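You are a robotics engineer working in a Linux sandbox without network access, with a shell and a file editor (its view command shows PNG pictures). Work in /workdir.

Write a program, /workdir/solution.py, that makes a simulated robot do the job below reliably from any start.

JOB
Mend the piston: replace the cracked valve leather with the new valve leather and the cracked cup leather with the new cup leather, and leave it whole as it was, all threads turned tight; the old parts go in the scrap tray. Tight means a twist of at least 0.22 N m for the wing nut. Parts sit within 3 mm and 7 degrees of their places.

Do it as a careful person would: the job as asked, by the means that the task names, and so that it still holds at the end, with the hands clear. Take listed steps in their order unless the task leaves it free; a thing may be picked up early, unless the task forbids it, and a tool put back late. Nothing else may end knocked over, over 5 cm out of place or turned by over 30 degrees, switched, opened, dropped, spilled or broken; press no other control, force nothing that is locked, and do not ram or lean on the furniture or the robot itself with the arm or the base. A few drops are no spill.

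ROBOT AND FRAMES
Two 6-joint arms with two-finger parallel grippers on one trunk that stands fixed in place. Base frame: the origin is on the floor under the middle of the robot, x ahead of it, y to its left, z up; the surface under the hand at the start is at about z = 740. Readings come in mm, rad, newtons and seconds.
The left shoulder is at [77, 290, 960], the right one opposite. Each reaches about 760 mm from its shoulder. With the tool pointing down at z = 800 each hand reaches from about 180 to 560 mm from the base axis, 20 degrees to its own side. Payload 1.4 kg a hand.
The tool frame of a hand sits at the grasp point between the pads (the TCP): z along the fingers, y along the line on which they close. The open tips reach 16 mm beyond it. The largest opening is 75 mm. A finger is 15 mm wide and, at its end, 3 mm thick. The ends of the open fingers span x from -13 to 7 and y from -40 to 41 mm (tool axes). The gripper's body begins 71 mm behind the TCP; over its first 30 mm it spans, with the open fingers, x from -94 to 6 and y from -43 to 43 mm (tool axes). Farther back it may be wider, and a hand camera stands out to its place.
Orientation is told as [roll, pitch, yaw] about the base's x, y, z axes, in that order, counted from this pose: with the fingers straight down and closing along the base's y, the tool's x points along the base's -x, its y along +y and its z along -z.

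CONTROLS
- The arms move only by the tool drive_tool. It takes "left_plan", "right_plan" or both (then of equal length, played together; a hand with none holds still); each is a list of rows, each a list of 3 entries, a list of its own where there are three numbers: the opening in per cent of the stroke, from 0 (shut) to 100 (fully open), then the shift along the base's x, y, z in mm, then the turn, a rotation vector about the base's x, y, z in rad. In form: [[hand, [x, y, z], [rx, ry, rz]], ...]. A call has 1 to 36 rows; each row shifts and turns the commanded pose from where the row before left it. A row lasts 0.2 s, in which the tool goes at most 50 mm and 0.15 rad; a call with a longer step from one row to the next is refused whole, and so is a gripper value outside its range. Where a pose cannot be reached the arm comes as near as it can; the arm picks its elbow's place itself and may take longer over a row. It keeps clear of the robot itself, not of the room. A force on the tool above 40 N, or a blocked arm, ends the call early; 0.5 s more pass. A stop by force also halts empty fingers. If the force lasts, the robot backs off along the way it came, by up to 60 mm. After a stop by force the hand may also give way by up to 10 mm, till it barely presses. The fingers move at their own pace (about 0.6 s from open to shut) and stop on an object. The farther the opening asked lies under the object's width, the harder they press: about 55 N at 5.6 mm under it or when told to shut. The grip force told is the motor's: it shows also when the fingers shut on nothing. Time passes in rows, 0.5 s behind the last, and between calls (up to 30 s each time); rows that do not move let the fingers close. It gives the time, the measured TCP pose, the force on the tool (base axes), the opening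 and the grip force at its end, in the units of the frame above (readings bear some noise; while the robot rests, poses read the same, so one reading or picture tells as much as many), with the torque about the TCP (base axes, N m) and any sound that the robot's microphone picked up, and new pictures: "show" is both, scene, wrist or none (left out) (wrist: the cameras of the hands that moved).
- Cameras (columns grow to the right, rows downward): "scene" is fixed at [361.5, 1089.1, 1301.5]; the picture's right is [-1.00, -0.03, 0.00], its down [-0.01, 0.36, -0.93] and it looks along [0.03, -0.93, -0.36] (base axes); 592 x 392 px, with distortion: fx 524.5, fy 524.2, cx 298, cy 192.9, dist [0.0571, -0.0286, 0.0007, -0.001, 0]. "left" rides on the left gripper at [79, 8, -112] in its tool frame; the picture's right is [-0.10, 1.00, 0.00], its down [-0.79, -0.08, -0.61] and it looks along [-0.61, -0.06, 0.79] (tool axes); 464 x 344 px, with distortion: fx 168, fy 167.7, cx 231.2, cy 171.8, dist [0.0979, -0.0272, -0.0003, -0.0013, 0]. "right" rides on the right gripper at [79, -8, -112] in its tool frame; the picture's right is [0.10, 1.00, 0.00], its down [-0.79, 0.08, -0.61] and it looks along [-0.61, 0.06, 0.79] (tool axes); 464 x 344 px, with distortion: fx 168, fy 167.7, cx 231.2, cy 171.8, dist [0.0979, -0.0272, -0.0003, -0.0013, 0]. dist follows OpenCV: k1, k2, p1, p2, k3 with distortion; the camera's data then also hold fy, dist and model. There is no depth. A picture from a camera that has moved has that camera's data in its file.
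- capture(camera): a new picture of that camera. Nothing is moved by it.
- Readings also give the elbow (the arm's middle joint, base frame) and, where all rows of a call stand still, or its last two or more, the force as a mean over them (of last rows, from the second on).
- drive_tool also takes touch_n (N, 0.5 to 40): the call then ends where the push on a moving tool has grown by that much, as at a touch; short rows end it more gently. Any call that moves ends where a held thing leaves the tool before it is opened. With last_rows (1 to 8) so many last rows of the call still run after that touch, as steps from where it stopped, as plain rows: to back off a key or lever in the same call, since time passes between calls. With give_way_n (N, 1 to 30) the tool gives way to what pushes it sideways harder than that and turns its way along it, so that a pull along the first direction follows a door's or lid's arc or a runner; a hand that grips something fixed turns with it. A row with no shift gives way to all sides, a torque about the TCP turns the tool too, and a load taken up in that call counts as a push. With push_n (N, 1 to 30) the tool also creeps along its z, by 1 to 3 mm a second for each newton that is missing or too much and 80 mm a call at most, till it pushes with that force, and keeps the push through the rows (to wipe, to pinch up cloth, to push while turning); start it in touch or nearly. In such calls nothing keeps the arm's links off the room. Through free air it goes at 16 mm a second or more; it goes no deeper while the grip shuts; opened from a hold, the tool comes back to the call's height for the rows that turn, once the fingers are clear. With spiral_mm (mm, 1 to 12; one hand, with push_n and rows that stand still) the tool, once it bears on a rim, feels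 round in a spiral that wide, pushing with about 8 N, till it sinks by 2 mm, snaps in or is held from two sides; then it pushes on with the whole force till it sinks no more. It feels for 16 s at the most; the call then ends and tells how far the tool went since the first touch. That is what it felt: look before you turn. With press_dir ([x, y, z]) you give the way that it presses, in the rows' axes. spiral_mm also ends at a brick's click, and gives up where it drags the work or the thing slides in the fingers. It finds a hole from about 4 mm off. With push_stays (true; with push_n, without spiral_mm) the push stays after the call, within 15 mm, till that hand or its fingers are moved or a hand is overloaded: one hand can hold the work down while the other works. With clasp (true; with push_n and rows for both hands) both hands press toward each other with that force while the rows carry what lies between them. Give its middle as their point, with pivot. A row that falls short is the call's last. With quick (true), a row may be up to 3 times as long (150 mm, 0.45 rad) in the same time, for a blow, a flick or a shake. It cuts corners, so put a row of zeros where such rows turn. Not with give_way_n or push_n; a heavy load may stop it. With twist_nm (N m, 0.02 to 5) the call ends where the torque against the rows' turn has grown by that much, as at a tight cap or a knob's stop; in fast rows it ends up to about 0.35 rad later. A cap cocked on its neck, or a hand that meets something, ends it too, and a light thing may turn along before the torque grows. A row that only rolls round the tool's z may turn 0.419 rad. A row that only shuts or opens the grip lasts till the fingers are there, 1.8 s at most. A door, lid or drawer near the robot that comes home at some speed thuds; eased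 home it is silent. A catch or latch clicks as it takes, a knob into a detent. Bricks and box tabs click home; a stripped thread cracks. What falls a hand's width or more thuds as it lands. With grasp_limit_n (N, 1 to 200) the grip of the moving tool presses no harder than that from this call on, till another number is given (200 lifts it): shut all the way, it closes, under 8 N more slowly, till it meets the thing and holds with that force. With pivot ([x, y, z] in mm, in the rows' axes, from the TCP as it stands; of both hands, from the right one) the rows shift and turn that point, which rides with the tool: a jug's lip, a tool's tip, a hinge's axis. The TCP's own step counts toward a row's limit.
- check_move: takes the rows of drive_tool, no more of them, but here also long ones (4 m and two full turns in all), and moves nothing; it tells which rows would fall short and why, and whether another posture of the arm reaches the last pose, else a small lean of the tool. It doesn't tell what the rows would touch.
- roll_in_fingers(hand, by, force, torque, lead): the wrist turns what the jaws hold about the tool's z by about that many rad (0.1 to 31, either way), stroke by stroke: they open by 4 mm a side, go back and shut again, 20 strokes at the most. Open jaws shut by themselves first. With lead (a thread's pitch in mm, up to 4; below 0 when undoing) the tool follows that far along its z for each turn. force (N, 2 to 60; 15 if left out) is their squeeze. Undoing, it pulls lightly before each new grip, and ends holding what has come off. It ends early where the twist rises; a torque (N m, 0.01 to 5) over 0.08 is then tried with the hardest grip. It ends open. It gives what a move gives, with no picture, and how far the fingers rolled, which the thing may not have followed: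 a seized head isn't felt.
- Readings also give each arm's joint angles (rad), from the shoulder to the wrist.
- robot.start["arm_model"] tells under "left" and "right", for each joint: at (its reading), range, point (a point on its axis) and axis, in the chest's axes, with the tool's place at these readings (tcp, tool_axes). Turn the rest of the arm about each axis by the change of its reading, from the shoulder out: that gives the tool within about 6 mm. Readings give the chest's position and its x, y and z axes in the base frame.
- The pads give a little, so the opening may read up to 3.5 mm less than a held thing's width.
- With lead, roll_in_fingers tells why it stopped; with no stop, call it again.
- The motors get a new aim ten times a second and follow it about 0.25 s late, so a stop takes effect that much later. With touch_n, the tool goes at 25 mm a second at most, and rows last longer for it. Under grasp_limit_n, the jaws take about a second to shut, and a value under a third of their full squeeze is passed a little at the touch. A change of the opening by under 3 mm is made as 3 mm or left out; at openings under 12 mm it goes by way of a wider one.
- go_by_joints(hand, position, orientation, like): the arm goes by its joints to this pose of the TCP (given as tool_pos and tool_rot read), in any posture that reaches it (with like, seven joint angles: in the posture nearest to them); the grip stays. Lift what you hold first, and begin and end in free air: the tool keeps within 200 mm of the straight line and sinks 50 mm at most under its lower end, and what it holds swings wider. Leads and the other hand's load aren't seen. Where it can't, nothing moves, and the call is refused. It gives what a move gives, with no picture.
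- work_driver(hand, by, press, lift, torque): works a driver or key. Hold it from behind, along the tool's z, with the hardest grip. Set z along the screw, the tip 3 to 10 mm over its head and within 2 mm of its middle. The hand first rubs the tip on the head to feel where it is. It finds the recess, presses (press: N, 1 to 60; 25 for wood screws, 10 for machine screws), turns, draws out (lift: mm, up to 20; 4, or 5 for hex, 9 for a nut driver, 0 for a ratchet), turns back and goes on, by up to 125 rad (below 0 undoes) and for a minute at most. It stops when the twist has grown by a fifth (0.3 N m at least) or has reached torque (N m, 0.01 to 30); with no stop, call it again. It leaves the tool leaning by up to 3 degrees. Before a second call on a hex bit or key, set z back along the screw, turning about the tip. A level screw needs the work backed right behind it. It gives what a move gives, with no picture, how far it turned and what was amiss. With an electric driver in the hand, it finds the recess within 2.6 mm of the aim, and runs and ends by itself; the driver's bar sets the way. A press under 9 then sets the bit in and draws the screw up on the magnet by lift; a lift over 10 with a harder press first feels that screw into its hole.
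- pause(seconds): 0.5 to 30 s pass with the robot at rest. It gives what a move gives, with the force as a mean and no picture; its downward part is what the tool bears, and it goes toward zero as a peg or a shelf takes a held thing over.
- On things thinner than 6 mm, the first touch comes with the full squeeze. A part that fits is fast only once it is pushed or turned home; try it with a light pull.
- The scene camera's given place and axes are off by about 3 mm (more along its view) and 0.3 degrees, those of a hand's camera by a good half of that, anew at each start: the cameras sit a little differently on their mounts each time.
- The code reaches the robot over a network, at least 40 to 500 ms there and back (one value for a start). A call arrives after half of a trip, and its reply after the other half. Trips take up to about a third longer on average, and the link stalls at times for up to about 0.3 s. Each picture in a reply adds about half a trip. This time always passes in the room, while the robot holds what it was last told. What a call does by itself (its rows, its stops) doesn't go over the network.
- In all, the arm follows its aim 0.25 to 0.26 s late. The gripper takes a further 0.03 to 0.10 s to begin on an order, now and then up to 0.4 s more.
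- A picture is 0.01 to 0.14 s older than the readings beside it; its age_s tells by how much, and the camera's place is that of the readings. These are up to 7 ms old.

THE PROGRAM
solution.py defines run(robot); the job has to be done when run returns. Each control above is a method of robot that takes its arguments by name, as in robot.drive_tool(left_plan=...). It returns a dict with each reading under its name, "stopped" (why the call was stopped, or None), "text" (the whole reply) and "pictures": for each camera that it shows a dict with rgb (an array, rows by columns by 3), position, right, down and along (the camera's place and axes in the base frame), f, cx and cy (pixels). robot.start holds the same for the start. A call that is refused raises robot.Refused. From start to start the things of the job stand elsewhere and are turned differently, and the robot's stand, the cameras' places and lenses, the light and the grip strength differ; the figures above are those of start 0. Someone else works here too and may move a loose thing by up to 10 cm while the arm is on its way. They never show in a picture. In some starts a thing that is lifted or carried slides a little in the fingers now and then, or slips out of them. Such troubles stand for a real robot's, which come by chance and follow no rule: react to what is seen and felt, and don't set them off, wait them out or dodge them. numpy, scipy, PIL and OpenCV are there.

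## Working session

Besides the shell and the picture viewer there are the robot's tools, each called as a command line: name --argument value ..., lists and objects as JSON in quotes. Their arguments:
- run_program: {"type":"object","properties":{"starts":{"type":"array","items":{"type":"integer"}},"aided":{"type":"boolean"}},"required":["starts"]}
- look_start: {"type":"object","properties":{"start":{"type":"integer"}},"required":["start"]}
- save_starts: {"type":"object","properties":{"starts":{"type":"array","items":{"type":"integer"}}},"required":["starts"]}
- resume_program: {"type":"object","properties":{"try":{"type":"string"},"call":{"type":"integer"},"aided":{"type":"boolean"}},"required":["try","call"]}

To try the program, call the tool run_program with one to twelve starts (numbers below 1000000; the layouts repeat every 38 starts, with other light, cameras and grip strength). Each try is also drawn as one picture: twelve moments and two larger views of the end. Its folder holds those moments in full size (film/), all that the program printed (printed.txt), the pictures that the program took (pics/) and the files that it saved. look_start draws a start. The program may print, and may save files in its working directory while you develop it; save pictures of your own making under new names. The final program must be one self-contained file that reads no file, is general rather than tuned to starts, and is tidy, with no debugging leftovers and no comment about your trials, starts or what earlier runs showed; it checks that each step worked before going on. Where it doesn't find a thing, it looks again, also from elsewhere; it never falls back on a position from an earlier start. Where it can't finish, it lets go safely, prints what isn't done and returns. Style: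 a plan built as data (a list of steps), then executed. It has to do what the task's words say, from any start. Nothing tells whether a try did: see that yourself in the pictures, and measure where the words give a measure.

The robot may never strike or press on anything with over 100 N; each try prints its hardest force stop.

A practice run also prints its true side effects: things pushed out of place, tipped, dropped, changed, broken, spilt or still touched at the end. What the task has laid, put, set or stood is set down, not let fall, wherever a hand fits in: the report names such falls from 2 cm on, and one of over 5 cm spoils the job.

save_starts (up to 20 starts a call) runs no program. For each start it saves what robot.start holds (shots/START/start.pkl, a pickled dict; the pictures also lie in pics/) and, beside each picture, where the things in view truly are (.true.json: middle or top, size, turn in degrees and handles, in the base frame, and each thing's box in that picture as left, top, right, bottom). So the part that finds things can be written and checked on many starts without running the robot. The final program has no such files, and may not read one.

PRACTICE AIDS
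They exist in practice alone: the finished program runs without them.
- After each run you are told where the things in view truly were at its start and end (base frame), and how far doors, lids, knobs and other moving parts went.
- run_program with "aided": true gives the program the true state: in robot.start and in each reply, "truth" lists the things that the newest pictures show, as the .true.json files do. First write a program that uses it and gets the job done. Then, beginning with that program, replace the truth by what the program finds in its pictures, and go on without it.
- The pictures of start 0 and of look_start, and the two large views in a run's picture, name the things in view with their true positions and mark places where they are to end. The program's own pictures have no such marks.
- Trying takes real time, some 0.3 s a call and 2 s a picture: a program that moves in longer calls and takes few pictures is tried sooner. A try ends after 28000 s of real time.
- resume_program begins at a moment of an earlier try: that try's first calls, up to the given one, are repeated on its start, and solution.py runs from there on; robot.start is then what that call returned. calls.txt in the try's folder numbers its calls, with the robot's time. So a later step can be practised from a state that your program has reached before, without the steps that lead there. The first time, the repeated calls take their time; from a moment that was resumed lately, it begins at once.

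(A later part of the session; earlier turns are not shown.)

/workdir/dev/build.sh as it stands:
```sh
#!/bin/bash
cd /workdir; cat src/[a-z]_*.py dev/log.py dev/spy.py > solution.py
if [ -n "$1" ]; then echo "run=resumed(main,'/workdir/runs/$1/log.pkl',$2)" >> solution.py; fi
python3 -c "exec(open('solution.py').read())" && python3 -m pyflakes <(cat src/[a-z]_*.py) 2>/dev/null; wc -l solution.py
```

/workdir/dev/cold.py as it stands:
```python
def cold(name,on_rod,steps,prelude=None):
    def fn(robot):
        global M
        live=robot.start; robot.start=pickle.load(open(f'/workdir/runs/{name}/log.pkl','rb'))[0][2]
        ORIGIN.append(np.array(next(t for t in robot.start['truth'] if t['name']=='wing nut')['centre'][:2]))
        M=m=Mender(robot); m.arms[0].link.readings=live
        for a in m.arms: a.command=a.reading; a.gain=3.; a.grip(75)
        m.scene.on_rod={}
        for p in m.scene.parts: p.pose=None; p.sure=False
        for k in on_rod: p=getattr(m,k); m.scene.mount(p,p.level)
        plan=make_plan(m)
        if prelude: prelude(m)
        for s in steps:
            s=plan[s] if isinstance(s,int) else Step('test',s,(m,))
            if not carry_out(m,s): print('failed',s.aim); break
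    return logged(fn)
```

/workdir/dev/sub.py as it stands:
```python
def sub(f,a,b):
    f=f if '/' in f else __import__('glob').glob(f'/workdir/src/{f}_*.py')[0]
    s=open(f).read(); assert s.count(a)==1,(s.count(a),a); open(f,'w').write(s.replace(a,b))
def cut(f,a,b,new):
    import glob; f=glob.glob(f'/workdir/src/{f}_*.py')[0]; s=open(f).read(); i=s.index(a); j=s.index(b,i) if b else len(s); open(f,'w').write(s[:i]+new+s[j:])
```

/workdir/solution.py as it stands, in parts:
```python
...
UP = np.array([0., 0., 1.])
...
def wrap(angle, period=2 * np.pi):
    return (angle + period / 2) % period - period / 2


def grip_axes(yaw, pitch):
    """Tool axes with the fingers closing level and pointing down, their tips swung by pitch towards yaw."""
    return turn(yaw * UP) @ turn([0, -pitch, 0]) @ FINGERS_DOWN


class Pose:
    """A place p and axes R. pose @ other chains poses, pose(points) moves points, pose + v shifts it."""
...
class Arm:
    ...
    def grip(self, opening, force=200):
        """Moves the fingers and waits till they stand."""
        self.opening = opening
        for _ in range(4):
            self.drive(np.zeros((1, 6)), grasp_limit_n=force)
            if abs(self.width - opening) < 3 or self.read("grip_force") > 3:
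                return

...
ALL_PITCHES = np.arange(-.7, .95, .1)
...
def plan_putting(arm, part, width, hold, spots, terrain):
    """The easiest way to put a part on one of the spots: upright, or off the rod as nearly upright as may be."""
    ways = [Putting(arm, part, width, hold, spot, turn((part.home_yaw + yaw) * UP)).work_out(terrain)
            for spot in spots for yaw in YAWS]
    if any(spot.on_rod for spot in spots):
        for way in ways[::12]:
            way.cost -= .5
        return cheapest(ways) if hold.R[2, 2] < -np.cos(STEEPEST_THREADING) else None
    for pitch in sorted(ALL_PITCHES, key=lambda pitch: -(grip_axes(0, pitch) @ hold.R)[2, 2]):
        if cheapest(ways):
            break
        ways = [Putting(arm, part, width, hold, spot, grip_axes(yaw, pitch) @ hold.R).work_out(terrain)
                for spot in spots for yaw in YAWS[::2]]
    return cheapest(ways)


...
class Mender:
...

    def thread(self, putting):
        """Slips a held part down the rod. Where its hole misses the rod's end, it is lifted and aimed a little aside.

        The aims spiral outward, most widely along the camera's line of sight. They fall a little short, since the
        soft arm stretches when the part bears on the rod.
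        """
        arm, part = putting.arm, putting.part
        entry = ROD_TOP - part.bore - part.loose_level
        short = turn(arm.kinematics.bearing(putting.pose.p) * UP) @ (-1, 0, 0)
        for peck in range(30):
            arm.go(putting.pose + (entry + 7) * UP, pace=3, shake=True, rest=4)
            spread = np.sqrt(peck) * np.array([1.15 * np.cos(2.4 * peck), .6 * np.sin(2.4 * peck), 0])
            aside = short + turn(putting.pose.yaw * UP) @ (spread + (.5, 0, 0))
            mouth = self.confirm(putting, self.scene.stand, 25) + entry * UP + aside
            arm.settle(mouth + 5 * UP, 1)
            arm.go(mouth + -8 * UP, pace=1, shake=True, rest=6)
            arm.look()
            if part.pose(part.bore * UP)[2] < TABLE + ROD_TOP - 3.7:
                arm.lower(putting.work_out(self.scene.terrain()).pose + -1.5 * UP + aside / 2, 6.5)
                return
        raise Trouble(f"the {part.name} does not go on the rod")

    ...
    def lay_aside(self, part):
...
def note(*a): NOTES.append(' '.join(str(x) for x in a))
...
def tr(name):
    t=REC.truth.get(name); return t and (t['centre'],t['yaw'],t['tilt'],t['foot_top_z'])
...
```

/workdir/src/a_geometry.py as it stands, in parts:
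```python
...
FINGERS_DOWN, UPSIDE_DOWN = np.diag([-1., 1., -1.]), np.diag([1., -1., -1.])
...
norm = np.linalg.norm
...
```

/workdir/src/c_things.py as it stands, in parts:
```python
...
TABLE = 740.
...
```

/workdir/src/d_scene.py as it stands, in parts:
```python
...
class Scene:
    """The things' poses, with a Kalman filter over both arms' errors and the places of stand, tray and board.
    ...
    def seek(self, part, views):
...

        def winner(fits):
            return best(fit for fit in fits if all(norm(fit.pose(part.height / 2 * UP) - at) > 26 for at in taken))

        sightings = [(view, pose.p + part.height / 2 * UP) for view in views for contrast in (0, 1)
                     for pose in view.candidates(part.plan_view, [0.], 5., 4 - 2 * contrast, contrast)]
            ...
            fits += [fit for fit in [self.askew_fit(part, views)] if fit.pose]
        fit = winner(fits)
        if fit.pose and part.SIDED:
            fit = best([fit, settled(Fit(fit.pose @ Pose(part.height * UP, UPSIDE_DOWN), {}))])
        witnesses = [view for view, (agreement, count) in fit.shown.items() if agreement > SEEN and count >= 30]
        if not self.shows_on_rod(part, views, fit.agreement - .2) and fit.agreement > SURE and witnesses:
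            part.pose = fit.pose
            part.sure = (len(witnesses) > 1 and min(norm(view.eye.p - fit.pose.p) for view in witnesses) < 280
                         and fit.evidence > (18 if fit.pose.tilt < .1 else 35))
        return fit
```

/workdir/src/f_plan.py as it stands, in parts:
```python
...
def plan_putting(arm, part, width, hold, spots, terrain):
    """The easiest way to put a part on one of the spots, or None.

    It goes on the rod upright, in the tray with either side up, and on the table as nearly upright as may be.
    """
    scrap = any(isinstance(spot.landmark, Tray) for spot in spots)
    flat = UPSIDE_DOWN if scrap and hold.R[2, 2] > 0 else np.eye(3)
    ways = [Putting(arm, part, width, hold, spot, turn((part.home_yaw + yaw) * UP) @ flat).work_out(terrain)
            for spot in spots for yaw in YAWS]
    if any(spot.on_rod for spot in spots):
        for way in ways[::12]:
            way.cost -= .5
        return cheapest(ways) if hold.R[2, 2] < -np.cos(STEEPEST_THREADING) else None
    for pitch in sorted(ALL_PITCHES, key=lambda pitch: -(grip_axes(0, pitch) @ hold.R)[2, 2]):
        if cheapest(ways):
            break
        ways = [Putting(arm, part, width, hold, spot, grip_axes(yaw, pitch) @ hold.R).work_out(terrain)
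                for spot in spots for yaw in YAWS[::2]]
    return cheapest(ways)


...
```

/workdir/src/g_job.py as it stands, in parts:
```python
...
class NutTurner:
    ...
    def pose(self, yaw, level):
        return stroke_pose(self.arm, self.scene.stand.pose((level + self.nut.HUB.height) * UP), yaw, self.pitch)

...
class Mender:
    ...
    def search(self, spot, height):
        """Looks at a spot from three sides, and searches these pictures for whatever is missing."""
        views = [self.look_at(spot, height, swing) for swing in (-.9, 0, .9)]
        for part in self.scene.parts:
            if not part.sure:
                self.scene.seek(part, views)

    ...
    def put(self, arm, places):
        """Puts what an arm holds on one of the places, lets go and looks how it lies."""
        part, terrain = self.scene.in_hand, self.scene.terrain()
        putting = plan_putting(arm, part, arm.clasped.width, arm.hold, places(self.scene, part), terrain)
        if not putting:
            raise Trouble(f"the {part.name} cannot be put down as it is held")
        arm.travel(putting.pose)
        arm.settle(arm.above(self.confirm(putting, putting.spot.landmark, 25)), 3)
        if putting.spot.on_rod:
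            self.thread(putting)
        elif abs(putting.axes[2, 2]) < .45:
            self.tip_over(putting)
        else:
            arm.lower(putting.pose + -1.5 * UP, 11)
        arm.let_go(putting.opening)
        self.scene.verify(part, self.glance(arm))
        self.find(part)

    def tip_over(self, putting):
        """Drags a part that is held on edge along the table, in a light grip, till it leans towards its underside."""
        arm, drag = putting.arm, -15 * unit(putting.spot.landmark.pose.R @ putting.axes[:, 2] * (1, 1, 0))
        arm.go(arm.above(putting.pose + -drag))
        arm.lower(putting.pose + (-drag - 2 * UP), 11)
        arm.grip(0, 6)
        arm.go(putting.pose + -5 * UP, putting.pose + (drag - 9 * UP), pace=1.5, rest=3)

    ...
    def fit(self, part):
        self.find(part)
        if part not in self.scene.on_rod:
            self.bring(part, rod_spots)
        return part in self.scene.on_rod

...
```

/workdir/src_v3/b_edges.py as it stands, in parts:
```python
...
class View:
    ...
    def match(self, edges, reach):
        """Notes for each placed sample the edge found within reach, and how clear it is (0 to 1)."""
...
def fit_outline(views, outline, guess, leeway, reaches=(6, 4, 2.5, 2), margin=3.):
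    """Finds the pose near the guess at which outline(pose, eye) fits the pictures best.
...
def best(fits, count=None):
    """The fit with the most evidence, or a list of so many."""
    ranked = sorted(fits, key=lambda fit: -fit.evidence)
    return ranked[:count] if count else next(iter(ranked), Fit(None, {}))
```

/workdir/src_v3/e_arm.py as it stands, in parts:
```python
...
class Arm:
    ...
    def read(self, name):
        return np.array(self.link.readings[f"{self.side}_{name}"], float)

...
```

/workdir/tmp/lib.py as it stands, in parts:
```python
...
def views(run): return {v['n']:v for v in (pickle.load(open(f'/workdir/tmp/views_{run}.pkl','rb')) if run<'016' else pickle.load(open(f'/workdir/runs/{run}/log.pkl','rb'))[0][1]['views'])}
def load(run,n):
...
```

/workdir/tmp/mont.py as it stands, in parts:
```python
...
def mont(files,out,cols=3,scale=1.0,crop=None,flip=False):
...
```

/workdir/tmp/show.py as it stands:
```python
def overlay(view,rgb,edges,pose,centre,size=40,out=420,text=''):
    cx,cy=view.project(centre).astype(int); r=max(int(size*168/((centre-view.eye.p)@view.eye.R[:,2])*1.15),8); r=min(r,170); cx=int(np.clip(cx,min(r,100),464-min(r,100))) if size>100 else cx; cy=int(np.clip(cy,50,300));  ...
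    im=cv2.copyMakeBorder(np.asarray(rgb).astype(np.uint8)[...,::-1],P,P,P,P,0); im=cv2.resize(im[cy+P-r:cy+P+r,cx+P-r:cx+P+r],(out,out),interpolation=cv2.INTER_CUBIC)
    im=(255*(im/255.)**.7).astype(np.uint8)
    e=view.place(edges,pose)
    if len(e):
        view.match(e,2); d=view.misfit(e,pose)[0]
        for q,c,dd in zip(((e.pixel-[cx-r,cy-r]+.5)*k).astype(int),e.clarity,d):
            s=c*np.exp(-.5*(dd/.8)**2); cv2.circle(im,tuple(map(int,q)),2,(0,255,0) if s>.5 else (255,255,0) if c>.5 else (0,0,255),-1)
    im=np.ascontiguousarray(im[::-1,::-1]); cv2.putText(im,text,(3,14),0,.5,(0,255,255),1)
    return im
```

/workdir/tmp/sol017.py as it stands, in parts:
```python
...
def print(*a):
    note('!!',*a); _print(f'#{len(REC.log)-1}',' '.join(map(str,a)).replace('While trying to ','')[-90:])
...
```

```bash
cd /workdir; dev/build.sh; cat dev/cold.py >> solution.py; echo "run=cold('023_start23',['new_valve','seat'],[0,7])" >> solution.py
```

```text
1763 solution.py
```

resume_program --try "023_start23" --call 236 --aided true

```text
start 23: the program ran to its end; ended at 1128 s after 193 calls; force stops 0; side effects: none; picture: runs/024_start23/film.png
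truly, at the start (base frame, mm): new valve leather middle [422.0, 229.0, 772.0], turned -117.0 degrees; valve seat middle [435.0, -20.0, 783.0], turned -90.0 degrees; new cup leather middle [301.0, 157.0, 747.0], turned 179.0 degrees; wing nut middle [435.0, -20.0, 808.0], turned -90.0 degrees; cracked valve leather middle [435.0, -20.0, 772.0], turned -90.0 degrees; cracked cup leather middle [435.0, -20.0, 789.0], turned -90.0 degrees; scrap tray top [455.0, -205.0, 744.0], turned -90.0 degrees; peg board middle [460.0, 210.0, 759.0], turned -117.0 degrees; scrap tray middle [455.0, -205.0, 754.0], turned -90.0 degrees
truly, at the end (base frame, mm): new valve leather middle [436.0, -20.0, 772.0], turned -130.0 degrees; valve seat middle [435.0, -20.0, 783.0], turned -62.0 degrees; new cup leather middle [436.0, -20.0, 789.0], turned 157.0 degrees; wing nut middle [334.0, -16.0, 752.0], turned -134.0 degrees; cracked valve leather middle [441.0, -236.0, 746.0], turned -118.0 degrees; cracked cup leather middle [471.0, -174.0, 751.0], turned -87.0 degrees; scrap tray top [455.0, -205.0, 744.0], turned -90.0 degrees; scrap tray middle [455.0, -205.0, 754.0], turned -90.0 degrees; peg board middle [460.0, 210.0, 759.0], turned -117.0 degrees; pump piston leaflet middle [732.0, -66.0, 873.0], turned -90.0 degrees
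```

```bash
cd /workdir; grep -E 'seek ncup|!!|TAKE|PUT|LETGO|ncup\*|verify' runs/024_start23/notes.txt | sed 's/ st 0.*//' | cut -c1-150; n=$(grep -n -m1 "grasp_limit_n': 6" runs/024_start23/notes.txt | cut -d: -f1); sed -n "$((n-3)),$((n+4))p" runs/024_start23/notes.txt | cut -c1-150
```

```text
  seek ncup sure True 0.66 ev 107 [(0.73, 97), (0.64, 98), (0.62, 99)] (-1,1,-0)T180/180
 TAKE new cup leather left yaw 4.19 pitch -0.60 slack 18 cost 25.8 [371.82  57.61 758.73] ([378.0, 66.0, 747.0], -49.0, 180, [740.0, 754.0])
  L47 l ncup* 0.60(1,0,-0)T180/180z40.9
 PUT table_spots [ 5.59 -0.34 11.27] [-0.57 -0.    0.82]
  G49 l ncup* 0.50(-8,7,2)T94/94WRONGz50.7 tr 0.96 bd 0.75 nut 0.66(0,2,1)
 LETGO lag 8.5 ([352.0, 59.0, 768.0], 60.0, 89, [733.0, 804.0])
  verify ncup sure False (-36,14,21)T91/180
  seek ncup sure True 0.78 ev 142 [(0.79, 98), (0.77, 97), (0.8, 97)] (1,1,-0)T180/180
 TAKE new cup leather left yaw 5.76 pitch 0.80 slack 18 cost 24.7 [372.15  54.21 757.69] ([379.0, 51.0, 747.0], 57.0, 180, [740.0, 754.0])
  L73 l ncup* 0.66(6,-0,-1)T180/180z33.3
 PUT table_spots [-6.22  0.16 12.48] [0.72 0.   0.7 ]
  G75 l ncup* 0.68(2,1,-3)T95/95z43.8
 LETGO lag 6.3 ([343.0, 49.0, 769.0], -30.0, 93, [738.0, 799.0])
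  verify ncup sure False (-26,-30,19)T93/180
  seek ncup sure True 0.78 ev 138 [(0.71, 99), (0.82, 98), (0.81, 91)] (1,1,-2)T179/180
 TAKE new cup leather right yaw 0.52 pitch 0.80 slack 18 cost 26.2 [361.82  73.24 757.92] ([369.0, 80.0, 747.0], -46.0, 180, [740.0, 755.0])
  L101 r ncup* 0.73(3,2,-1)T180/179z39.7
 PUT table_spots [-3.68 -0.89  9.73] [0.72 0.   0.7 ]
  G103 r ncup* 0.61(2,2,-3)T94/93z50.3
 LETGO lag 5.1 ([341.0, 72.0, 768.0], 61.0, 92, [734.0, 802.0])
  verify ncup sure False (-28,17,17)T93/180
  seek ncup sure True 0.76 ev 135 [(0.8, 98), (0.79, 98), (0.69, 99)] (1,1,-0)T180/180
 TAKE new cup leather left yaw 5.76 pitch 0.80 slack 18 cost 24.7 [359.32  54.55 757.72] ([369.0, 56.0, 747.0], 71.0, 180, [740.0, 755.0])
  L129 l ncup* 0.61(5,-0,-0)T180/180z32.0
 PUT table_spots [-7.02 -0.38 12.92] [0.72 0.   0.7 ]
  G131 l ncup* 0.69(2,2,-4)T95/94z42.3
 LETGO lag 4.7 ([325.0, 53.0, 768.0], -29.0, 92, [734.0, 802.0])
  verify ncup sure False (2,5,-3)T93/90
  seek ncup sure True 0.70 ev 86 [(0.85, 65), (0.58, 61), (0.68, 88)] (1,2,0)T90/90
 TAKE new cup leather left yaw 1.03 pitch -0.50 slack 18 cost 7.4 [326.25  52.36 778.03] ([324.0, 52.0, 768.0], -30.0, 90, [734.0, 801.0])
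  L155 l ncup* 0.52(-1,3,0)T90/90z41.2
 PUT table_spots [ 8.13  1.07 16.49] [-0.88  0.01 -0.48]
  G157 l ncup* 0.50(-1,-1,1)T10/11z26.2
 LETGO lag -0.4 ([352.0, 68.0, 752.0], -131.0, 10, [739.0, 765.0])
  verify ncup sure True (1,1,0)T0/0
 TAKE new cup leather right yaw 0.79 pitch 0.30 slack 18 cost 2.0 [353.29  57.36 759.93] ([356.0, 66.0, 747.0], -131.0, 0, [740.0, 754.0])
  L173 r ncup* 0.90(1,2,-0)z9.6
 PUT rod_spots [ 4.3   0.38 17.97] [-0.3  -0.   -0.95]
  G175 r ncup* 0.79(1,0,0)z89.0
  G178 r ncup* 0.75(1,0,-0)z68.5
  L183 r ncup* 0.59(0,1,0)z59.9
  G185 r ncup* 0.65(0,0,0)z62.1
  L188 r ncup* 0.76(-0,0,-0)z51.6
 LETGO lag 1.9 ([436.0, -20.0, 789.0], 157.0, 0, [781.0, 796.0])
  verify ncup sure True (-1,0,-0)T0/0
   #50 t727.5 l 15r g0 d[11.2 -7.9 -5.5] rz0.01  -> [350.6, 63.1, 789.5] F [-0.6, 0.4, -0.1] Tz 0.05 w 53.5 8.8  
   #51 t728.4 l 1r g0 d[13.2 -7.8  1.2] rz-0.01  -> [364.1, 55.4, 792.2] F [-3.9, 1.8, 1.9] Tz 0.09 w 53.5 8.2  
   #52 t731.5 l 12r g0 d[  0.    0.1 -16.7] rz-0.00  -> [365.1, 53.6, 776.9] F [0.3, -0.1, -0.1] Tz 0.04 w 53.5 8.7  
   #53 t732.5 l 1r g0 d[0. 0. 0.] rz0.00 {'grasp_limit_n': 6} -> [365.1, 53.6, 776.9] F [-0.2, -1.6, 0.4] Tz 0.01 w 53.5 8.5  
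   #54 t738.2 l 25r g0 d[-25.8  15.4  -6.7] rz-0.00  -> [344.4, 66.3, 775.9] F [0.4, -0.1, 0.1] Tz 0.01 w 53.5 8.9  
 LETGO lag 8.5 ([352.0, 59.0, 768.0], 60.0, 89, [733.0, 804.0])
   #55 t739.3 l 1r g68 d[0. 0. 0.] rz0.00 {'grasp_limit_n': 200} -> [339.5, 70.2, 769.9] F [0.3, -0.3, 0.6] Tz -0.03 w 67.7 0.2  
   #56 t744.6 l 23r g68 d[ 1.4 -0.6 58.2] rz0.00  -> [340.6, 69.2, 826.5] F [0.2, -0.6, -1.0] Tz 0.01 w 67.7 0.0  
```

```bash
cd /workdir; cat > tmp/edit9.py <<'EOF'
import sys; sys.path.insert(0,'dev')
from sub import *
sub('g','''        elif abs(putting.axes[2, 2]) < .45:
            self.tip_over(putting)
''','')
cut('g','    def tip_over(self','    def thread(self','')
sub('f','''    It goes on the rod upright, in the tray with either side up, and on the table as nearly upright as may be.
''','''    It goes on the rod upright and in the tray with either side up. On the table it goes as nearly upright as may
    be; one that is upside down is stood on its edge, to be righted from there with a new grip.
''')
sub('f','''    for pitch in sorted(ALL_PITCHES, key=lambda pitch: -(grip_axes(0, pitch) @ hold.R)[2, 2]):
''','''    merits = {pitch: (grip_axes(0, pitch) @ hold.R)[2, 2] for pitch in ALL_PITCHES}
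    on_edge = wrap(np.arctan2(-hold.R[2, 2], hold.R[0, 2]), np.pi)
    merits[on_edge] = .4
    for pitch in sorted(merits, key=merits.get, reverse=True):
''')
EOF
python3 tmp/edit9.py; dev/build.sh; cat dev/cold.py >> solution.py; echo "run=cold('023_start23',['new_valve','seat'],[0,7])" >> solution.py
```

```text
1757 solution.py
```

resume_program --try "023_start23" --call 236 --aided true

```text
start 23: the program ran to its end; ended at 862 s after 107 calls; force stops 0; side effects: none; picture: runs/025_start23/film.png
truly, at the start (base frame, mm): new valve leather middle [422.0, 229.0, 772.0], turned -117.0 degrees; valve seat middle [435.0, -20.0, 783.0], turned -90.0 degrees; new cup leather middle [301.0, 157.0, 747.0], turned 179.0 degrees; wing nut middle [435.0, -20.0, 808.0], turned -90.0 degrees; cracked valve leather middle [435.0, -20.0, 772.0], turned -90.0 degrees; cracked cup leather middle [435.0, -20.0, 789.0], turned -90.0 degrees; scrap tray top [455.0, -205.0, 744.0], turned -90.0 degrees; peg board middle [460.0, 210.0, 759.0], turned -117.0 degrees; scrap tray middle [455.0, -205.0, 754.0], turned -90.0 degrees
truly, at the end (base frame, mm): new valve leather middle [436.0, -20.0, 772.0], turned -130.0 degrees; valve seat middle [435.0, -20.0, 783.0], turned -62.0 degrees; new cup leather middle [435.0, -20.0, 789.0], turned -175.0 degrees; wing nut middle [334.0, -16.0, 752.0], turned -134.0 degrees; cracked valve leather middle [441.0, -236.0, 746.0], turned -118.0 degrees; cracked cup leather middle [471.0, -174.0, 751.0], turned -87.0 degrees; scrap tray top [455.0, -205.0, 744.0], turned -90.0 degrees; scrap tray middle [455.0, -205.0, 754.0], turned -90.0 degrees; peg board middle [460.0, 210.0, 759.0], turned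 -117.0 degrees; pump piston leaflet middle [732.0, -66.0, 873.0], turned -90.0 degrees
```

```bash
cd /workdir; grep -E 'seek ncup|!!|TAKE|LETGO' runs/025_start23/notes.txt | sed 's/ st 0.*//' | cut -c1-150; grep STEP runs/023_start23/notes.txt
```

```text
  seek ncup sure True 0.69 ev 116 [(0.76, 97), (0.68, 98), (0.64, 99)] (-1,1,-0)T180/180
 TAKE new cup leather left yaw 4.19 pitch -0.60 slack 18 cost 25.1 [372.73  56.91 758.63] ([378.0, 66.0, 747.0], -49.0, 180, [740.0, 754.0])
 LETGO lag 1.2 ([357.0, 58.0, 768.0], 60.0, 90, [734.0, 802.0])
  seek ncup sure True 0.66 ev 96 [(0.69, 88), (0.63, 91), (0.65, 90)] (0,2,-1)T90/90
 TAKE new cup leather right yaw -0.55 pitch -0.40 slack 18 cost 7.6 [363.56  55.37 779.02] ([358.0, 60.0, 769.0], 60.0, 90, [736.0, 801.0])
 LETGO lag 4.1 ([355.0, 71.0, 754.0], 161.0, 14, [739.0, 769.0])
 TAKE new cup leather right yaw 0.79 pitch 0.30 slack 18 cost 1.7 [353.42  67.43 760.28] ([357.0, 74.0, 747.0], 162.0, 0, [740.0, 754.0])
 LETGO lag 2.5 ([435.0, -20.0, 789.0], -175.0, 1, [781.0, 797.0])
STEP find the piston, the new leathers and the scrap tray t 0.0 # 0
STEP take off the wing nut t 52.6 # 21
STEP put the cracked cup leather in the scrap tray t 262.6 # 117
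STEP take off the valve seat t 306.0 # 134
STEP put the cracked valve leather in the scrap tray t 349.7 # 153
STEP put the new valve leather on the rod t 403.7 # 171
STEP put the valve seat back t 459.4 # 194
STEP put the new cup leather on the rod t 525.9 # 219
```

```bash
cd /workdir; grep -n ' 459\.[0-9] s' runs/023_start23/calls.txt; cat >> dev/cold.py <<'EOF'
def invert(key):
    def step(m):
        p=getattr(m,key)
        if not hasattr(p,'mirrored'):
            p.mirrored=True; F=Pose(p.height*UP,UPSIDE_DOWN); own=p.outline
            def outline(eye):
                e=own(F(eye)); e.point=F(e.point); e.tangent=e.tangent@F.R; e.outward=e.outward@F.R; return e
            p.outline=outline; p.sure=False
        ok=m.lay_aside(p)
        if ok: del p.outline; p.sure=False; note('!! INVERTED',tr(p.name))
        return ok
    return step
EOF
dev/build.sh; cat dev/cold.py >> solution.py; echo "run=cold('023_start23',['new_valve'],[0,invert('seat'),6])" >> solution.py
```

```text
194:194 459.4 s drive_tool
195:195 459.6 s capture
1757 solution.py
```

resume_program --try "023_start23" --call 194 --aided true

```text
start 23: the program ran to its end; ended at 1962 s after 532 calls; force stops 0; side effects: none; picture: runs/026_start23/film.png
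truly, at the start (base frame, mm): new valve leather middle [422.0, 229.0, 772.0], turned -117.0 degrees; valve seat middle [435.0, -20.0, 783.0], turned -90.0 degrees; new cup leather middle [301.0, 157.0, 747.0], turned 179.0 degrees; wing nut middle [435.0, -20.0, 808.0], turned -90.0 degrees; cracked valve leather middle [435.0, -20.0, 772.0], turned -90.0 degrees; cracked cup leather middle [435.0, -20.0, 789.0], turned -90.0 degrees; scrap tray top [455.0, -205.0, 744.0], turned -90.0 degrees; peg board middle [460.0, 210.0, 759.0], turned -117.0 degrees; scrap tray middle [455.0, -205.0, 754.0], turned -90.0 degrees
truly, at the end (base frame, mm): new valve leather middle [436.0, -20.0, 772.0], turned -130.0 degrees; valve seat middle [369.0, 44.0, 749.0], turned -69.0 degrees; new cup leather middle [301.0, 157.0, 747.0], turned 179.0 degrees; wing nut middle [334.0, -16.0, 752.0], turned -134.0 degrees; cracked valve leather middle [441.0, -236.0, 746.0], turned -118.0 degrees; cracked cup leather middle [471.0, -174.0, 751.0], turned -87.0 degrees; scrap tray top [455.0, -205.0, 744.0], turned -90.0 degrees; peg board middle [460.0, 210.0, 759.0], turned -117.0 degrees; pump piston leaflet middle [732.0, -66.0, 873.0], turned -90.0 degrees; scrap tray middle [455.0, -205.0, 754.0], turned -90.0 degrees; pump barrel middle [807.0, 407.0, 858.0], turned -65.0 degrees
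#107 test: the valve seat is no longer where it was.
#184 test: the valve seat is nowhere to be seen.
#279 test: the valve seat is nowhere to be seen.
#293 test: the left hand does not go down to its place.
#299 test: the valve seat is no longer where it was.
#369 test: the valve seat is no longer where it was.
#440 test: the left hand does not go down to its place.
#443 test: the valve seat is no longer where it was.
#532 test: the valve seat is nowhere to be seen.
#532 failed test
```

```bash
cd /workdir; grep -E 'seek seat|!!|TAKE|LETGO|verify' runs/026_start23/notes.txt | sed 's/ st 0.*//' | cut -c1-150 | head -50
```

```text
  seek seat sure False 0.52 ev 17 [(0.46, 14), (0.53, 63)] (-39,-61,-6)T148/0
  seek seat sure False 0.40 ev 12 [(0.44, 60), (0.36, 61)] (-39,-57,-2)T150/0
  seek seat sure False 0.43 ev 26 [(0.45, 67), (0.44, 67), (0.4, 67)] (-33,-63,-0)T34/0
  seek seat sure False 0.53 ev 47 [(0.46, 67), (0.59, 67), (0.55, 67)] (-34,-60,-1)T13/0
  seek seat sure False 0.61 ev 30 [(0.54, 64), (0.75, 33)] (-36,-57,-12)T30/0
  seek seat sure False 0.34 ev 9 [(0.28, 65), (0.39, 67), (0.36, 67)] (-37,-54,-5)T30/0
  seek seat sure False 0.64 ev 26 [(0.64, 14), (0.64, 64)] (-38,-61,-8)T29/0
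  seek seat sure False 0.37 ev 9 [(0.37, 62), (0.38, 62)] (308,-257,20)T28/0
  seek seat sure False 0.52 ev 15 [(0.41, 37), (0.63, 33)] (99,-220,4)T14/0
  seek seat sure False 0.47 ev 16 [(0.3, 33), (0.57, 61)] (-35,-55,-9)T22/0
  seek seat sure False 0.77 ev 41 [(0.77, 87)] (4,-13,9)T173/0
  seek seat sure False 0.35 ev 9 [(0.3, 66), (0.32, 67), (0.42, 65)] (-38,-55,-6)T26/0
  seek seat sure False 0.76 ev 73 [(0.71, 60), (0.79, 98)] (-4,10,7)T177/0
  seek seat sure True 0.49 ev 36 [(0.51, 64), (0.57, 64), (0.38, 65)] (-37,-59,-6)T31/0WRONG
 TAKE valve seat left yaw -0.65 pitch -0.00 slack 18 cost 2.3 [331.16 -22.66 757.5 ] ([369.0, 44.0, 749.0], -69.0, 0, [740.0, 758.0])
!! While trying to test: the valve seat is no longer where it was.
  seek seat sure False 0.42 ev 25 [(0.43, 67), (0.43, 67), (0.41, 67)] (-33,-62,-1)T35/0
  seek seat sure False 0.50 ev 41 [(0.54, 67), (0.51, 66), (0.47, 67)] (-34,-60,-2)T18/0
  seek seat sure False 0.60 ev 29 [(0.55, 64), (0.7, 33)] (-34,-55,-12)T30/0
  seek seat sure False 0.61 ev 24 [(0.7, 13), (0.59, 63)] (-38,-60,-8)T28/0
  seek seat sure False 0.40 ev 13 [(0.4, 62), (0.41, 61)] (309,-261,18)T28/0
  seek seat sure False 0.60 ev 18 [(0.6, 60)] (-36,-60,-6)T25/0
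  seek seat sure False 0.80 ev 50 [(0.8, 101)] (4,-13,9)T175/0
  seek seat sure False 0.34 ev 8 [(0.33, 67), (0.3, 67), (0.4, 65)] (-38,-55,-7)T23/0
  seek seat sure False 0.46 ev 9 [(0.46, 60)] (-37,-56,-5)T25/0
  seek seat sure False 0.33 ev 5 [(0.32, 61), (0.42, 61), (0.24, 62)] (297,-242,30)T10/0
  seek seat sure False 0.44 ev 9 [(0.44, 67)] (-50,136,23)T37/0
  seek seat sure False 0.42 ev 6 [(0.42, 49)] (95,277,13)T40/0
!! While trying to test: the valve seat is nowhere to be seen.
  seek seat sure False 0.44 ev 28 [(0.45, 67), (0.46, 67), (0.41, 67)] (-33,-62,-1)T35/0
  seek seat sure False 0.52 ev 42 [(0.48, 64), (0.57, 62), (0.52, 63)] (-37,-56,-2)T36/0
  seek seat sure False 0.69 ev 25 [(0.69, 64)] (-65,94,14)T0/0
  seek seat sure False 0.49 ev 23 [(0.52, 60), (0.46, 61)] (-38,-55,-2)T31/0
  seek seat sure False 0.42 ev 24 [(0.41, 98), (0.43, 98)] (50,-157,13)T41/0
  seek seat sure False 0.39 ev 11 [(0.39, 63), (0.38, 62)] (309,-261,18)T30/0
  seek seat sure False 0.65 ev 23 [(0.65, 65)] (-8,-17,11)T113/0
  seek seat sure False 0.36 ev 13 [(0.35, 67), (0.27, 67), (0.48, 65)] (-38,-55,-5)T25/0
  seek seat sure False 0.65 ev 21 [(0.65, 60)] (-35,-57,-6)T20/0
  seek seat sure False 0.47 ev 27 [(0.48, 58), (0.49, 58), (0.44, 38)] (80,289,-7)T121/0
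  seek seat sure False 0.49 ev 19 [(0.49, 99)] (3,22,16)T88/0
  seek seat sure False 0.45 ev 28 [(0.48, 62), (0.52, 63), (0.35, 65)] (-38,-57,-4)T32/0
  seek seat sure False 0.33 ev 6 [(0.34, 61), (0.42, 61), (0.23, 62)] (298,-244,28)T7/0
  seek seat sure False 0.44 ev 17 [(0.53, 102), (0.04, 24)] (8,21,15)T169/0
  seek seat sure False 0.36 ev 12 [(0.44, 102), (0.28, 104)] (290,-289,23)T111/0
!! While trying to test: the valve seat is nowhere to be seen.
  seek seat sure True 0.49 ev 36 [(0.56, 58), (0.57, 63), (0.35, 64)] (-38,-59,-6)T32/0WRONG
 TAKE valve seat left yaw -0.71 pitch -0.00 slack 18 cost 2.4 [330.64 -23.64 757.5 ] ([369.0, 44.0, 749.0], -69.0, 0, [740.0, 758.0])
!! While trying to test: the left hand does not go down to its place.
 TAKE valve seat left yaw -0.84 pitch 0.10 slack 10 cost 2.8 [332.37 -22.21 758.11] ([369.0, 44.0, 749.0], -69.0, 0, [740.0, 758.0])
!! While trying to test: the valve seat is no longer where it was.
```

```bash
cd /workdir; grep -v '^   #' runs/026_start23/notes.txt | grep -E '^  G|seek seat|STEP' | cut -c1-110 | head -40; cat tmp/t6.py
```

```text
STEP find the piston, the new leathers and the scrap tray t 461.3 # 2
  G5 l st 0.88 tr 0.77(10,0) bd 0.78(-7,1)
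  G7 l st 0.93 tr 0.75
  G9 l st 0.92 tr 0.66 bd 0.65
  G12 r st 0.84 tr 0.85 bd 0.69
  G14 r st 0.97 tr 0.77 bd 0.56
  G16 r st 0.95 bd 0.46
  G19 l st 0.88 tr 0.89 bd 0.76
  G21 l st 0.90 tr 0.93 bd 0.79
  G23 l st 0.94 tr 0.87 bd 0.74
  seek seat sure False 0.52 ev 17 [(0.46, 14), (0.53, 63)] (-39,-61,-6)T148/0
  G25 l st 0.80 bd 0.71
  G27 l st 0.91 bd 0.73
  G29 l st 0.90 tr 0.88 bd 0.71
  seek seat sure False 0.40 ev 12 [(0.44, 60), (0.36, 61)] (-39,-57,-2)T150/0
STEP test t 541.5 # 29
  G31 l st 0.94 tr 0.84 nut 0.65(36,60,-6)T168/0WRONG
  G33 l st 0.90 tr 0.74 bd 0.63 nut 0.54(37,60,-6)T168/0WRONG
  G35 l st 0.87 tr 0.89 bd 0.63
  seek seat sure False 0.43 ev 26 [(0.45, 67), (0.44, 67), (0.4, 67)] (-33,-63,-0)T34/0
  G37 l st 0.93 tr 0.97
  G39 l st 0.86 tr 0.80 bd 0.69
  G41 l st 0.89 tr 0.89 bd 0.68
  seek seat sure False 0.53 ev 47 [(0.46, 67), (0.59, 67), (0.55, 67)] (-34,-60,-1)T13/0
  G44 r st 0.93 tr 0.65 bd 0.58
  G46 r st 0.84 tr 0.77 bd 0.72
  G48 r st 0.86 tr 0.82 bd 0.69
  seek seat sure False 0.61 ev 30 [(0.54, 64), (0.75, 33)] (-36,-57,-12)T30/0
  G50 r st 0.90 tr 0.89 bd 0.63
  G52 r st 0.91 tr 0.82 bd 0.83
  G54 r st 0.93 bd 0.79
  seek seat sure False 0.34 ev 9 [(0.28, 65), (0.39, 67), (0.36, 67)] (-37,-54,-5)T30/0
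  G57 l st 0.89 tr 0.84 bd 0.78
  G59 l st 0.90 tr 0.88 bd 0.81
  G61 l st 0.92 tr 0.96 bd 0.71
  seek seat sure False 0.64 ev 26 [(0.64, 14), (0.64, 64)] (-38,-61,-8)T29/0
  G63 l st 0.96 tr 0.96 bd 0.70
  G65 l st 0.94 tr 0.87 bd 0.29
  G67 l st 0.98 tr 0.85 bd 0.56
  seek seat sure False 0.37 ev 9 [(0.37, 62), (0.38, 62)] (308,-257,20)T28/0
# seek on recorded searches
exec(open('/workdir/tmp/lib.py').read())
import re
for run in sys.argv[3:]:
    L=[l for l in open(f'runs/{run}/notes.txt') if not l.startswith('   #')]; G=[]; done=0
    for l in L:
        m=re.match(r'  G(\d+)',l)
        if m: G.append(int(m.group(1)))
        m=re.match(r'  seek (\w+) sure (\w+) (\S+) ev (\S+)',l)
        if m and re.match(sys.argv[1],m.group(1)) and done<int(sys.argv[2]):
            done+=1; k=m.group(1); S=[load(run,n) for n in G[-3:]]; sc,P,_=S[-1]; p=P[k]; p.pose=None; p.sure=False; sc.on_rod.pop(p,None)
            t0=time.time(); f=sc.seek(p,[l[2] for l in S])
            print(run[9:],G[-1],k,f'was {m.group(2)[0]} {m.group(3)}/{m.group(4)} now',str(p.sure)[0],f'{f.agreement:.2f}/{f.evidence:.0f}',f.pose and (f.pose(p.height/2*UP)-p.true).round().astype(int),f.pose and f"T{np.degrees(f.pose.tilt):.0f}/{p.truth['tilt']}",'ONROD'*(p in sc.on_rod),f'{time.time()-t0:.0f}s')
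```

```bash
cd /workdir; cat > tmp/t34.py <<'EOF'
import re,glob
for f in sorted(glob.glob('runs/01[5-9]_*/notes.txt')+glob.glob('runs/02*_*/notes.txt')):
    for l in open(f):
        m=re.match(r'  seek (\w+) sure (\w+) (\S+) ev (\S+) \[(.*)\] \((\S+),(\S+),(\S+)\)T(\d+)/(\d+)',l)
        if m and m.group(2)=='True' and int(m.group(9))>6 and not('start23' in f and m.group(1)=='ncup'):
            print(f[5:16],m.group(1),m.group(3),m.group(4),'T',m.group(9),m.group(10),'WRONG'*('WRONG' in l))
EOF
python3 tmp/t34.py | column -c 200; grep 'seek nut' runs/026_start23/notes.txt | head -5
```

```text
  seek nut sure True 0.67 ev 67 [(0.67, 62), (0.73, 61), (0.6, 60)] (36,60,-6)T168/0WRONGbash: column: command not found
Exception ignored on flushing sys.stdout:
BrokenPipeError: [Errno 32] Broken pipe
```

```bash
cd /workdir; python3 tmp/t34.py | paste - - - | head -40
```

```text
015_start14 ncup 0.70 89 T 16 16 	015_start30 ncup 0.79 103 T 16 16 	015_start4/ ncup 0.75 93 T 17 17 
015_start7/ ncup 0.78 106 T 18 16 	017_start14 ncup 0.73 95 T 14 16 	017_start19 ncup 0.61 63 T 14 13 
017_start4/ ncup 0.75 94 T 18 17 	017_start4/ ncup 0.69 85 T 18 17 	018_start19 ncup 0.61 63 T 14 13 
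019_start19 ncup 0.61 63 T 14 13 	020_start19 ncup 0.61 63 T 14 13 	021_start19 ncup 0.61 63 T 14 13 
022_start19 ncup 0.75 59 T 14 13 	022_start19 nut 0.61 90 T 10 7 	022_start20 ncup 0.75 58 T 14 12 
022_start24 ncup 0.79 87 T 14 14 	022_start28 nval 0.64 60 T 7 0 	022_start28 ncup 0.73 95 T 14 14 
022_start32 ncup 0.63 70 T 17 17 	022_start4/ ncup 0.76 95 T 18 17 	023_start11 nval 0.76 75 T 25 25 
023_start13 nut 0.79 92 T 131 131 	023_start13 oval 0.72 75 T 23 21 	023_start18 oval 0.65 62 T 8 173 
023_start21 nval 0.58 36 T 48 0 WRONG	023_start21 oval 0.76 74 T 19 18 	023_start26 ocup 0.66 80 T 129 51 WRONG
023_start26 ocup 0.72 81 T 51 51 	023_start26 ncup 0.69 87 T 8 6 	023_start29 nut 0.80 92 T 131 131 
023_start3/ nval 0.77 84 T 8 6 	023_start33 ncup 0.84 122 T 14 14 	023_start34 seat 0.73 79 T 90 90 
026_start23 nut 0.67 67 T 168 0 WRONG	026_start23 seat 0.49 36 T 31 0 WRONG	026_start23 seat 0.49 36 T 32 0 WRONG
026_start23 seat 0.49 36 T 32 0 WRONG	026_start23 seat 0.50 38 T 31 0 WRONG	
```

```bash
cd /workdir; cat > tmp/edit10.py <<'EOF'
import sys; sys.path.insert(0,'dev')
from sub import *
sub('d','''        def winner(fits):
            return best(fit for fit in fits if all(norm(fit.pose(part.height / 2 * UP) - at) > 26 for at in taken))
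''','''        def winner(fits):
            return best(fit for fit in fits if fit.pose(part.corners)[:, 2].min() > TABLE - 6
                        and all(norm(fit.pose(part.height / 2 * UP) - at) > 26 for at in taken))
''')
sub('d','(18 if fit.pose.tilt < .1 else 35)','(18 if fit.pose.tilt < .1 else 42)')
EOF
python3 tmp/edit10.py; (python3 tmp/t6.py 'seat|nut' 4 026_start23; python3 tmp/t6.py '.*' 9 023_start11 023_start13 023_start21 ) > tmp/o1.txt & python3 tmp/t6.py 'ncup' 2 022_start{4,19,20,24,28,32} 023_start33 > tmp/o2.txt;  python3 tmp/t6.py 'nut|seat|ocup' 3 023_start{26,29,34} >> tmp/o2.txt; wait; cat tmp/o1.txt tmp/o2.txt
```

```text
23 23 nut was T 0.67/67 now F 0.64/40 [-1  1  0] T0/0  1s
23 23 seat was F 0.52/17 now F 0.65/109 [-1  0 -1] T0/0  1s
23 29 seat was F 0.40/12 now F 0.76/123 [0 0 0] T0/0  1s
23 35 seat was F 0.43/26 now T 0.69/116 [-1  0  0] T0/0  1s
11 21 ncup was T 0.75/100 now T 0.75/100 [-2  0  0] T0/0  1s
11 21 nval was T 0.61/40 now T 0.61/40 [-1  1  0] T0/0  2s
11 176 oval was T 0.60/54 now T 0.61/54 [0 0 0] T6/174  3s
11 185 oval was T 0.63/58 now T 0.64/57 [0 0 1] T6/174  4s
11 194 oval was T 0.63/59 now T 0.65/59 [0 0 0] T7/174  4s
11 203 oval was T 0.63/59 now T 0.64/58 [0 0 0] T6/174  4s
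11 242 nval was T 0.76/75 now T 0.76/75 [-1  1  0] T25/25  4s
13 21 ncup was T 0.62/60 now T 0.62/60 [-3  0  0] T0/0  1s
13 21 nval was T 0.57/42 now T 0.57/42 [-3  0  0] T0/0  3s
13 120 nut was F 0.83/32 now F 0.83/32 [ 0 -2  0] T131/131  20s
13 126 nut was T 0.79/92 now T 0.79/92 [-1 -1  0] T131/131  18s
13 170 nut was T 0.75/131 now T 0.75/131 [-1  0  0] T0/0  6s
13 228 oval was T 0.72/75 now T 0.72/75 [ 0 -1  1] T23/21  5s
21 21 ncup was F 0.56/52 now T 0.46/31 [3 2 0] T0/0  4s
21 21 nval was F 0.58/31 now F 0.58/31 [ 4 -2  0] T0/0  2s
21 27 ncup was F 0.67/27 now F 0.67/27 [4 1 0] T0/0  1s
21 27 nval was F 0.44/21 now F 0.44/21 [2 0 0] T0/0  4s
21 33 ncup was F 0.57/35 now F 0.64/24 [2 2 0] T0/0  1s
21 33 nval was F 0.59/19 now F 0.56/31 [115 -44 -16] T51/0  7s
21 39 ncup was F 0.75/69 now F 0.75/69 [0 1 0] T0/0  1s
21 39 nval was F 0.66/32 now F 0.67/16 [ -86 -452   -9] T40/0  3s
21 46 ncup was F 0.79/33 now F 0.79/33 [0 2 0] T0/0  1s
4 21 ncup was F 0.56/39 now F 0.59/37 [ 3 -3  1] T31/17  5s
4 27 ncup was T 0.76/95 now T 0.76/95 [1 0 0] T18/17  4s
19 21 ncup was F 0.48/32 now F 0.62/19 [-142 -323   11] T23/13  5s
19 27 ncup was F 0.53/29 now T 0.65/72 [1 0 0] T13/13  7s
20 21 ncup was F 0.70/89 now F 0.70/89 [-1  0  0] T13/12  5s
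20 27 ncup was T 0.75/58 now T 0.75/58 [-1  1  1] T14/12  5s
24 21 ncup was F 0.85/84 now F 0.85/85 [-1  1  0] T14/14  6s
24 27 ncup was T 0.79/87 now T 0.79/87 [-1  2  0] T14/14  8s
28 21 ncup was F 0.77/63 now F 0.77/63 [-1 -2 -1] T13/14  4s
28 27 ncup was T 0.73/95 now T 0.74/97 [-1 -1  0] T14/14  5s
32 21 ncup was F 0.61/50 now F 0.61/50 [1 1 0] T21/17  5s
32 27 ncup was T 0.63/70 now T 0.63/70 [1 1 0] T18/17  6s
33 21 ncup was F 0.54/24 now F 0.54/20 [ 138 -189    6] T30/14  4s
33 27 ncup was F 0.43/15 now F 0.38/10 [ 140 -351    9] T148/14  5s
26 144 ocup was F 0.41/26 now F 0.42/20 [-1 -5 -2] T74/51  7s
26 150 ocup was F 0.40/20 now F 0.41/22 [ 0 -4 -2] T63/51  7s
26 156 ocup was F 0.46/32 now F 0.44/23 [-37 -31  11] T49/51  8s
29 125 nut was T 0.80/92 now T 0.80/92 [ 0 -2  0] T131/131  17s
29 150 nut was T 0.74/129 now T 0.74/129 [-1 -1  0] T0/0  4s
29 187 seat was T 0.75/144 now T 0.75/144 [ 0 -1  0] T0/0  1s
34 146 nut was T 0.71/122 now T 0.71/122 [0 2 0] T0/0  4s
34 166 ocup was T 0.83/117 now T 0.83/117 [-2 -1  1] T0/0  1s
34 185 seat was T 0.73/79 now T 0.73/79 [ 1  2 -1] T90/90  3s
```

```bash
cd /workdir; cat > tmp/edit11.py <<'EOF'
import sys; sys.path.insert(0,'dev')
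from sub import *
sub('d','''            return best(fit for fit in fits if fit.pose(part.corners)[:, 2].min() > TABLE - 6
                        and all(norm(fit.pose(part.height / 2 * UP) - at) > 26 for at in taken))
''','''            return best(fit for fit in fits if all(norm(fit.pose(part.height / 2 * UP) - at) > 26 for at in taken))
''')
sub('d','''(18 if fit.pose.tilt < .1 else 42))
''','''(18 if fit.pose.tilt < .1 else 42)
                         and fit.pose(part.corners)[:, 2].min() > TABLE - 6)
''')
EOF
python3 tmp/edit11.py; grep -E 'seek n(val|cup)|STEP|nval\?' runs/023_start21/notes.txt | cut -c1-130 | head -40; python3 - <<'EOF'
import glob,re
for f in sorted(glob.glob('/workdir/runs/02[23]_*/notes.txt')):
    s=open(f).read(); print(f.split('/')[3][2:].replace('_start',':'),re.search(r'STEP take off the wing nut t \S+ # (\d+)',s).group(1),end=' | ')
EOF
```

```text
STEP find the piston, the new leathers and the scrap tray t 0.0 # 0
  seek ncup sure False 0.56 ev 52 [(0.54, 74), (0.56, 75), (0.56, 53)] (3,0,-6)T4/0
  seek nval sure False 0.58 ev 31 [(0.53, 33), (0.6, 46), (0.6, 33)] (4,-2,0)T0/0
  seek ncup sure False 0.67 ev 27 [(0.67, 72)] (4,1,0)T0/0
  seek nval sure False 0.44 ev 21 [(0.28, 50), (0.53, 48), (0.53, 49)] (2,-0,0)T0/0
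  seek ncup sure False 0.57 ev 35 [(0.64, 56), (0.61, 57), (0.24, 19)] (282,-56,10)T51/0
  seek nval sure False 0.59 ev 19 [(0.5, 16), (0.62, 48)] (1,-1,-0)T0/0
  seek ncup sure False 0.75 ev 69 [(0.51, 24), (0.8, 58), (0.78, 74)] (-0,1,0)T0/0
  seek nval sure False 0.66 ev 32 [(0.68, 45), (0.64, 45)] (-121,-287,-21)T50/0
  seek ncup sure False 0.79 ev 33 [(0.79, 68)] (0,2,0)T0/0
  seek nval sure True 0.58 ev 36 [(0.69, 45), (0.68, 45), (0.32, 39)] (17,-397,-21)T48/0WRONG
  seek ncup sure True 0.54 ev 53 [(0.55, 74), (0.49, 74), (0.57, 74)] (-1,2,0)T0/0
STEP take off the wing nut t 168.0 # 52
STEP put the cracked cup leather in the scrap tray t 400.1 # 148
STEP take off the valve seat t 454.1 # 168
STEP put the cracked valve leather in the scrap tray t 512.1 # 188
STEP put the new valve leather on the rod t 587.7 # 214
  G216 r tr 0.81 bd 0.92 ocup 0.83(-1,-1,0) oval 0.74(-1,0,2)T19/18 nval? 0.17(16,-399,-21)T48/0
  seek nval sure False 0.56 ev 28 [(0.57, 45), (0.57, 45), (0.54, 17)] (9,-307,-27)T70/0
  seek nval sure False 0.43 ev 7 [(0.53, 45), (0.02, 12)] (-51,-437,4)T39/0
  seek nval sure False 0.51 ev 14 [(0.55, 45), (0.42, 22)] (110,-73,-10)T52/0
  seek nval sure True 0.56 ev 28 [(0.62, 18), (0.77, 46), (0.32, 44)] (0,1,0)T0/0
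STEP put the valve seat back t 742.4 # 266
STEP put the new cup leather on the rod t 805.6 # 290
  seek ncup sure True 0.64 ev 64 [(0.6, 56), (0.62, 74), (0.71, 56)] (-1,0,-0)T0/0
  seek ncup sure True 0.68 ev 84 [(0.6, 74), (0.67, 75), (0.76, 75)] (-1,0,-0)T0/0
STEP put the wing nut back t 972.6 # 346
STEP turn the wing nut tight t 1041.8 # 375
STEP see that the cracked leathers lie in the tray t 1285.6 # 474
STEP draw the hands clear t 1289.9 # 476
2:10 33 | 2:12 77 | 2:19 47 | 2:20 27 | 2:24 27 | 2:28 27 | 2:32 27 | 2:35 27 | 2:37 27 | 2:4 27 | 2:6 33 | 2:9 27 | 3:11 21 | 3:13 21 | 3:16 27 | 3:17 33 | 3:18 27 | 3:21 52 | 3:23 21 | 3:26 27 | 3:29 27 | 3:3 27 | 3:33 40 | 3:34 27 | 
```

```bash
cd /workdir; grep -E 'seek n(val|cup)|STEP take off the w' runs/022_start12/notes.txt | cut -c1-130 | head -16; cat > tmp/v35.py <<'EOF'
exec(open('/workdir/tmp/lib.py').read())
ims=[]
for run,n,k in [('023_start21',23,'nval'),('023_start21',25,'nval'),('023_start21',27,'nval'),('023_start21',21,'nval'),('022_start12',23,'nval'),('022_start12',25,'nval'),('022_start12',27,'nval'),('022_start12',21,'nval')]:
    if n not in views(run): n+=1
    sc,P,v=load(run,n); p=P[k]
    f=fit_outline([v],sc.outline(p),p.pose,Scene.SNUG)
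    ims.append(overlay(v,v.raw,sc.outline(p)(f.pose,v.eye.p),f.pose,p.middle,46,300,f"{n} {f.agreement:.2f} {f.count} {(f.pose.p-p.pose.p)[:2].round(1)} d{norm(v.eye.p-p.pose.p):.0f}"))
mont(ims,'/workdir/tmp/v35.png',4)
EOF
python3 tmp/v35.py
```

```text
  seek ncup sure True 0.69 ev 79 [(0.64, 74), (0.73, 74), (0.73, 53)] (-1,-1,0)T0/0
  seek nval sure False 0.80 ev 23 [(0.8, 45)] (105,-522,-8)T28/0
  seek nval sure False 0.52 ev 26 [(0.22, 27), (0.4, 46), (0.82, 45)] (121,-325,-14)T30/0
  seek nval sure False 0.42 ev 11 [(0.37, 45), (0.48, 42)] (184,-498,-15)T52/0
  seek nval sure False 0.46 ev 15 [(0.37, 45), (0.56, 45)] (377,-112,-21)T42/0
  seek nval sure False 0.80 ev 21 [(0.8, 42)] (169,-343,-28)T17/0
  seek nval sure False 0.70 ev 36 [(0.76, 45), (0.64, 45)] (101,-526,-12)T37/0
  seek nval sure False 0.49 ev 26 [(0.33, 46), (0.62, 45), (0.53, 45)] (90,-375,-43)T53/0
  seek nval sure False 0.48 ev 19 [(0.21, 45), (0.78, 39), (0.53, 18)] (224,-442,-29)T38/0
  seek nval sure False 0.35 ev 5 [(0.34, 46), (0.37, 45)] (388,-340,-12)T39/0
  seek nval sure True 0.51 ev 33 [(0.5, 54), (0.56, 51), (0.48, 50)] (0,1,0)T0/0
STEP take off the wing nut t 204.1 # 77Traceback (most recent call last):
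  File "/workdir/tmp/v35.py", line 7, in <module>
    ims.append(overlay(v,v.raw,sc.outline(p)(f.pose,v.eye.p),f.pose,p.middle,46,300,f"{n} {f.agreement:.2f} {f.count} {(f.pose.p-p.pose.p)[:2].round(1)} d{norm(v.eye.p-p.pose.p):.0f}"))
               ~~~~~~~^^^^^^^^^^^^^^^^^^^^^^^^^^^^^^^^^^^^^^^^^^^^^^^^^^^^^^^^^^^^^^^^^^^^^^^^^^^^^^^^^^^^^^^^^^^^^^^^^^^^^^^^^^^^^^^^^^^^^^^^^^^^^^^^^^^^^^^^^^^^^^^^^^^^^^^^^^^^^^^^^^
  File "<string>", line 3, in overlay
cv2.error: OpenCV(4.12.0) /io/opencv/modules/imgproc/src/resize.cpp:4208: error: (-215:Assertion failed) !ssize.empty() in function 'resize'
```

View /workdir/tmp/v35.png

```text
The path /workdir/tmp/v35.png does not exist. Please provide a valid path.
```

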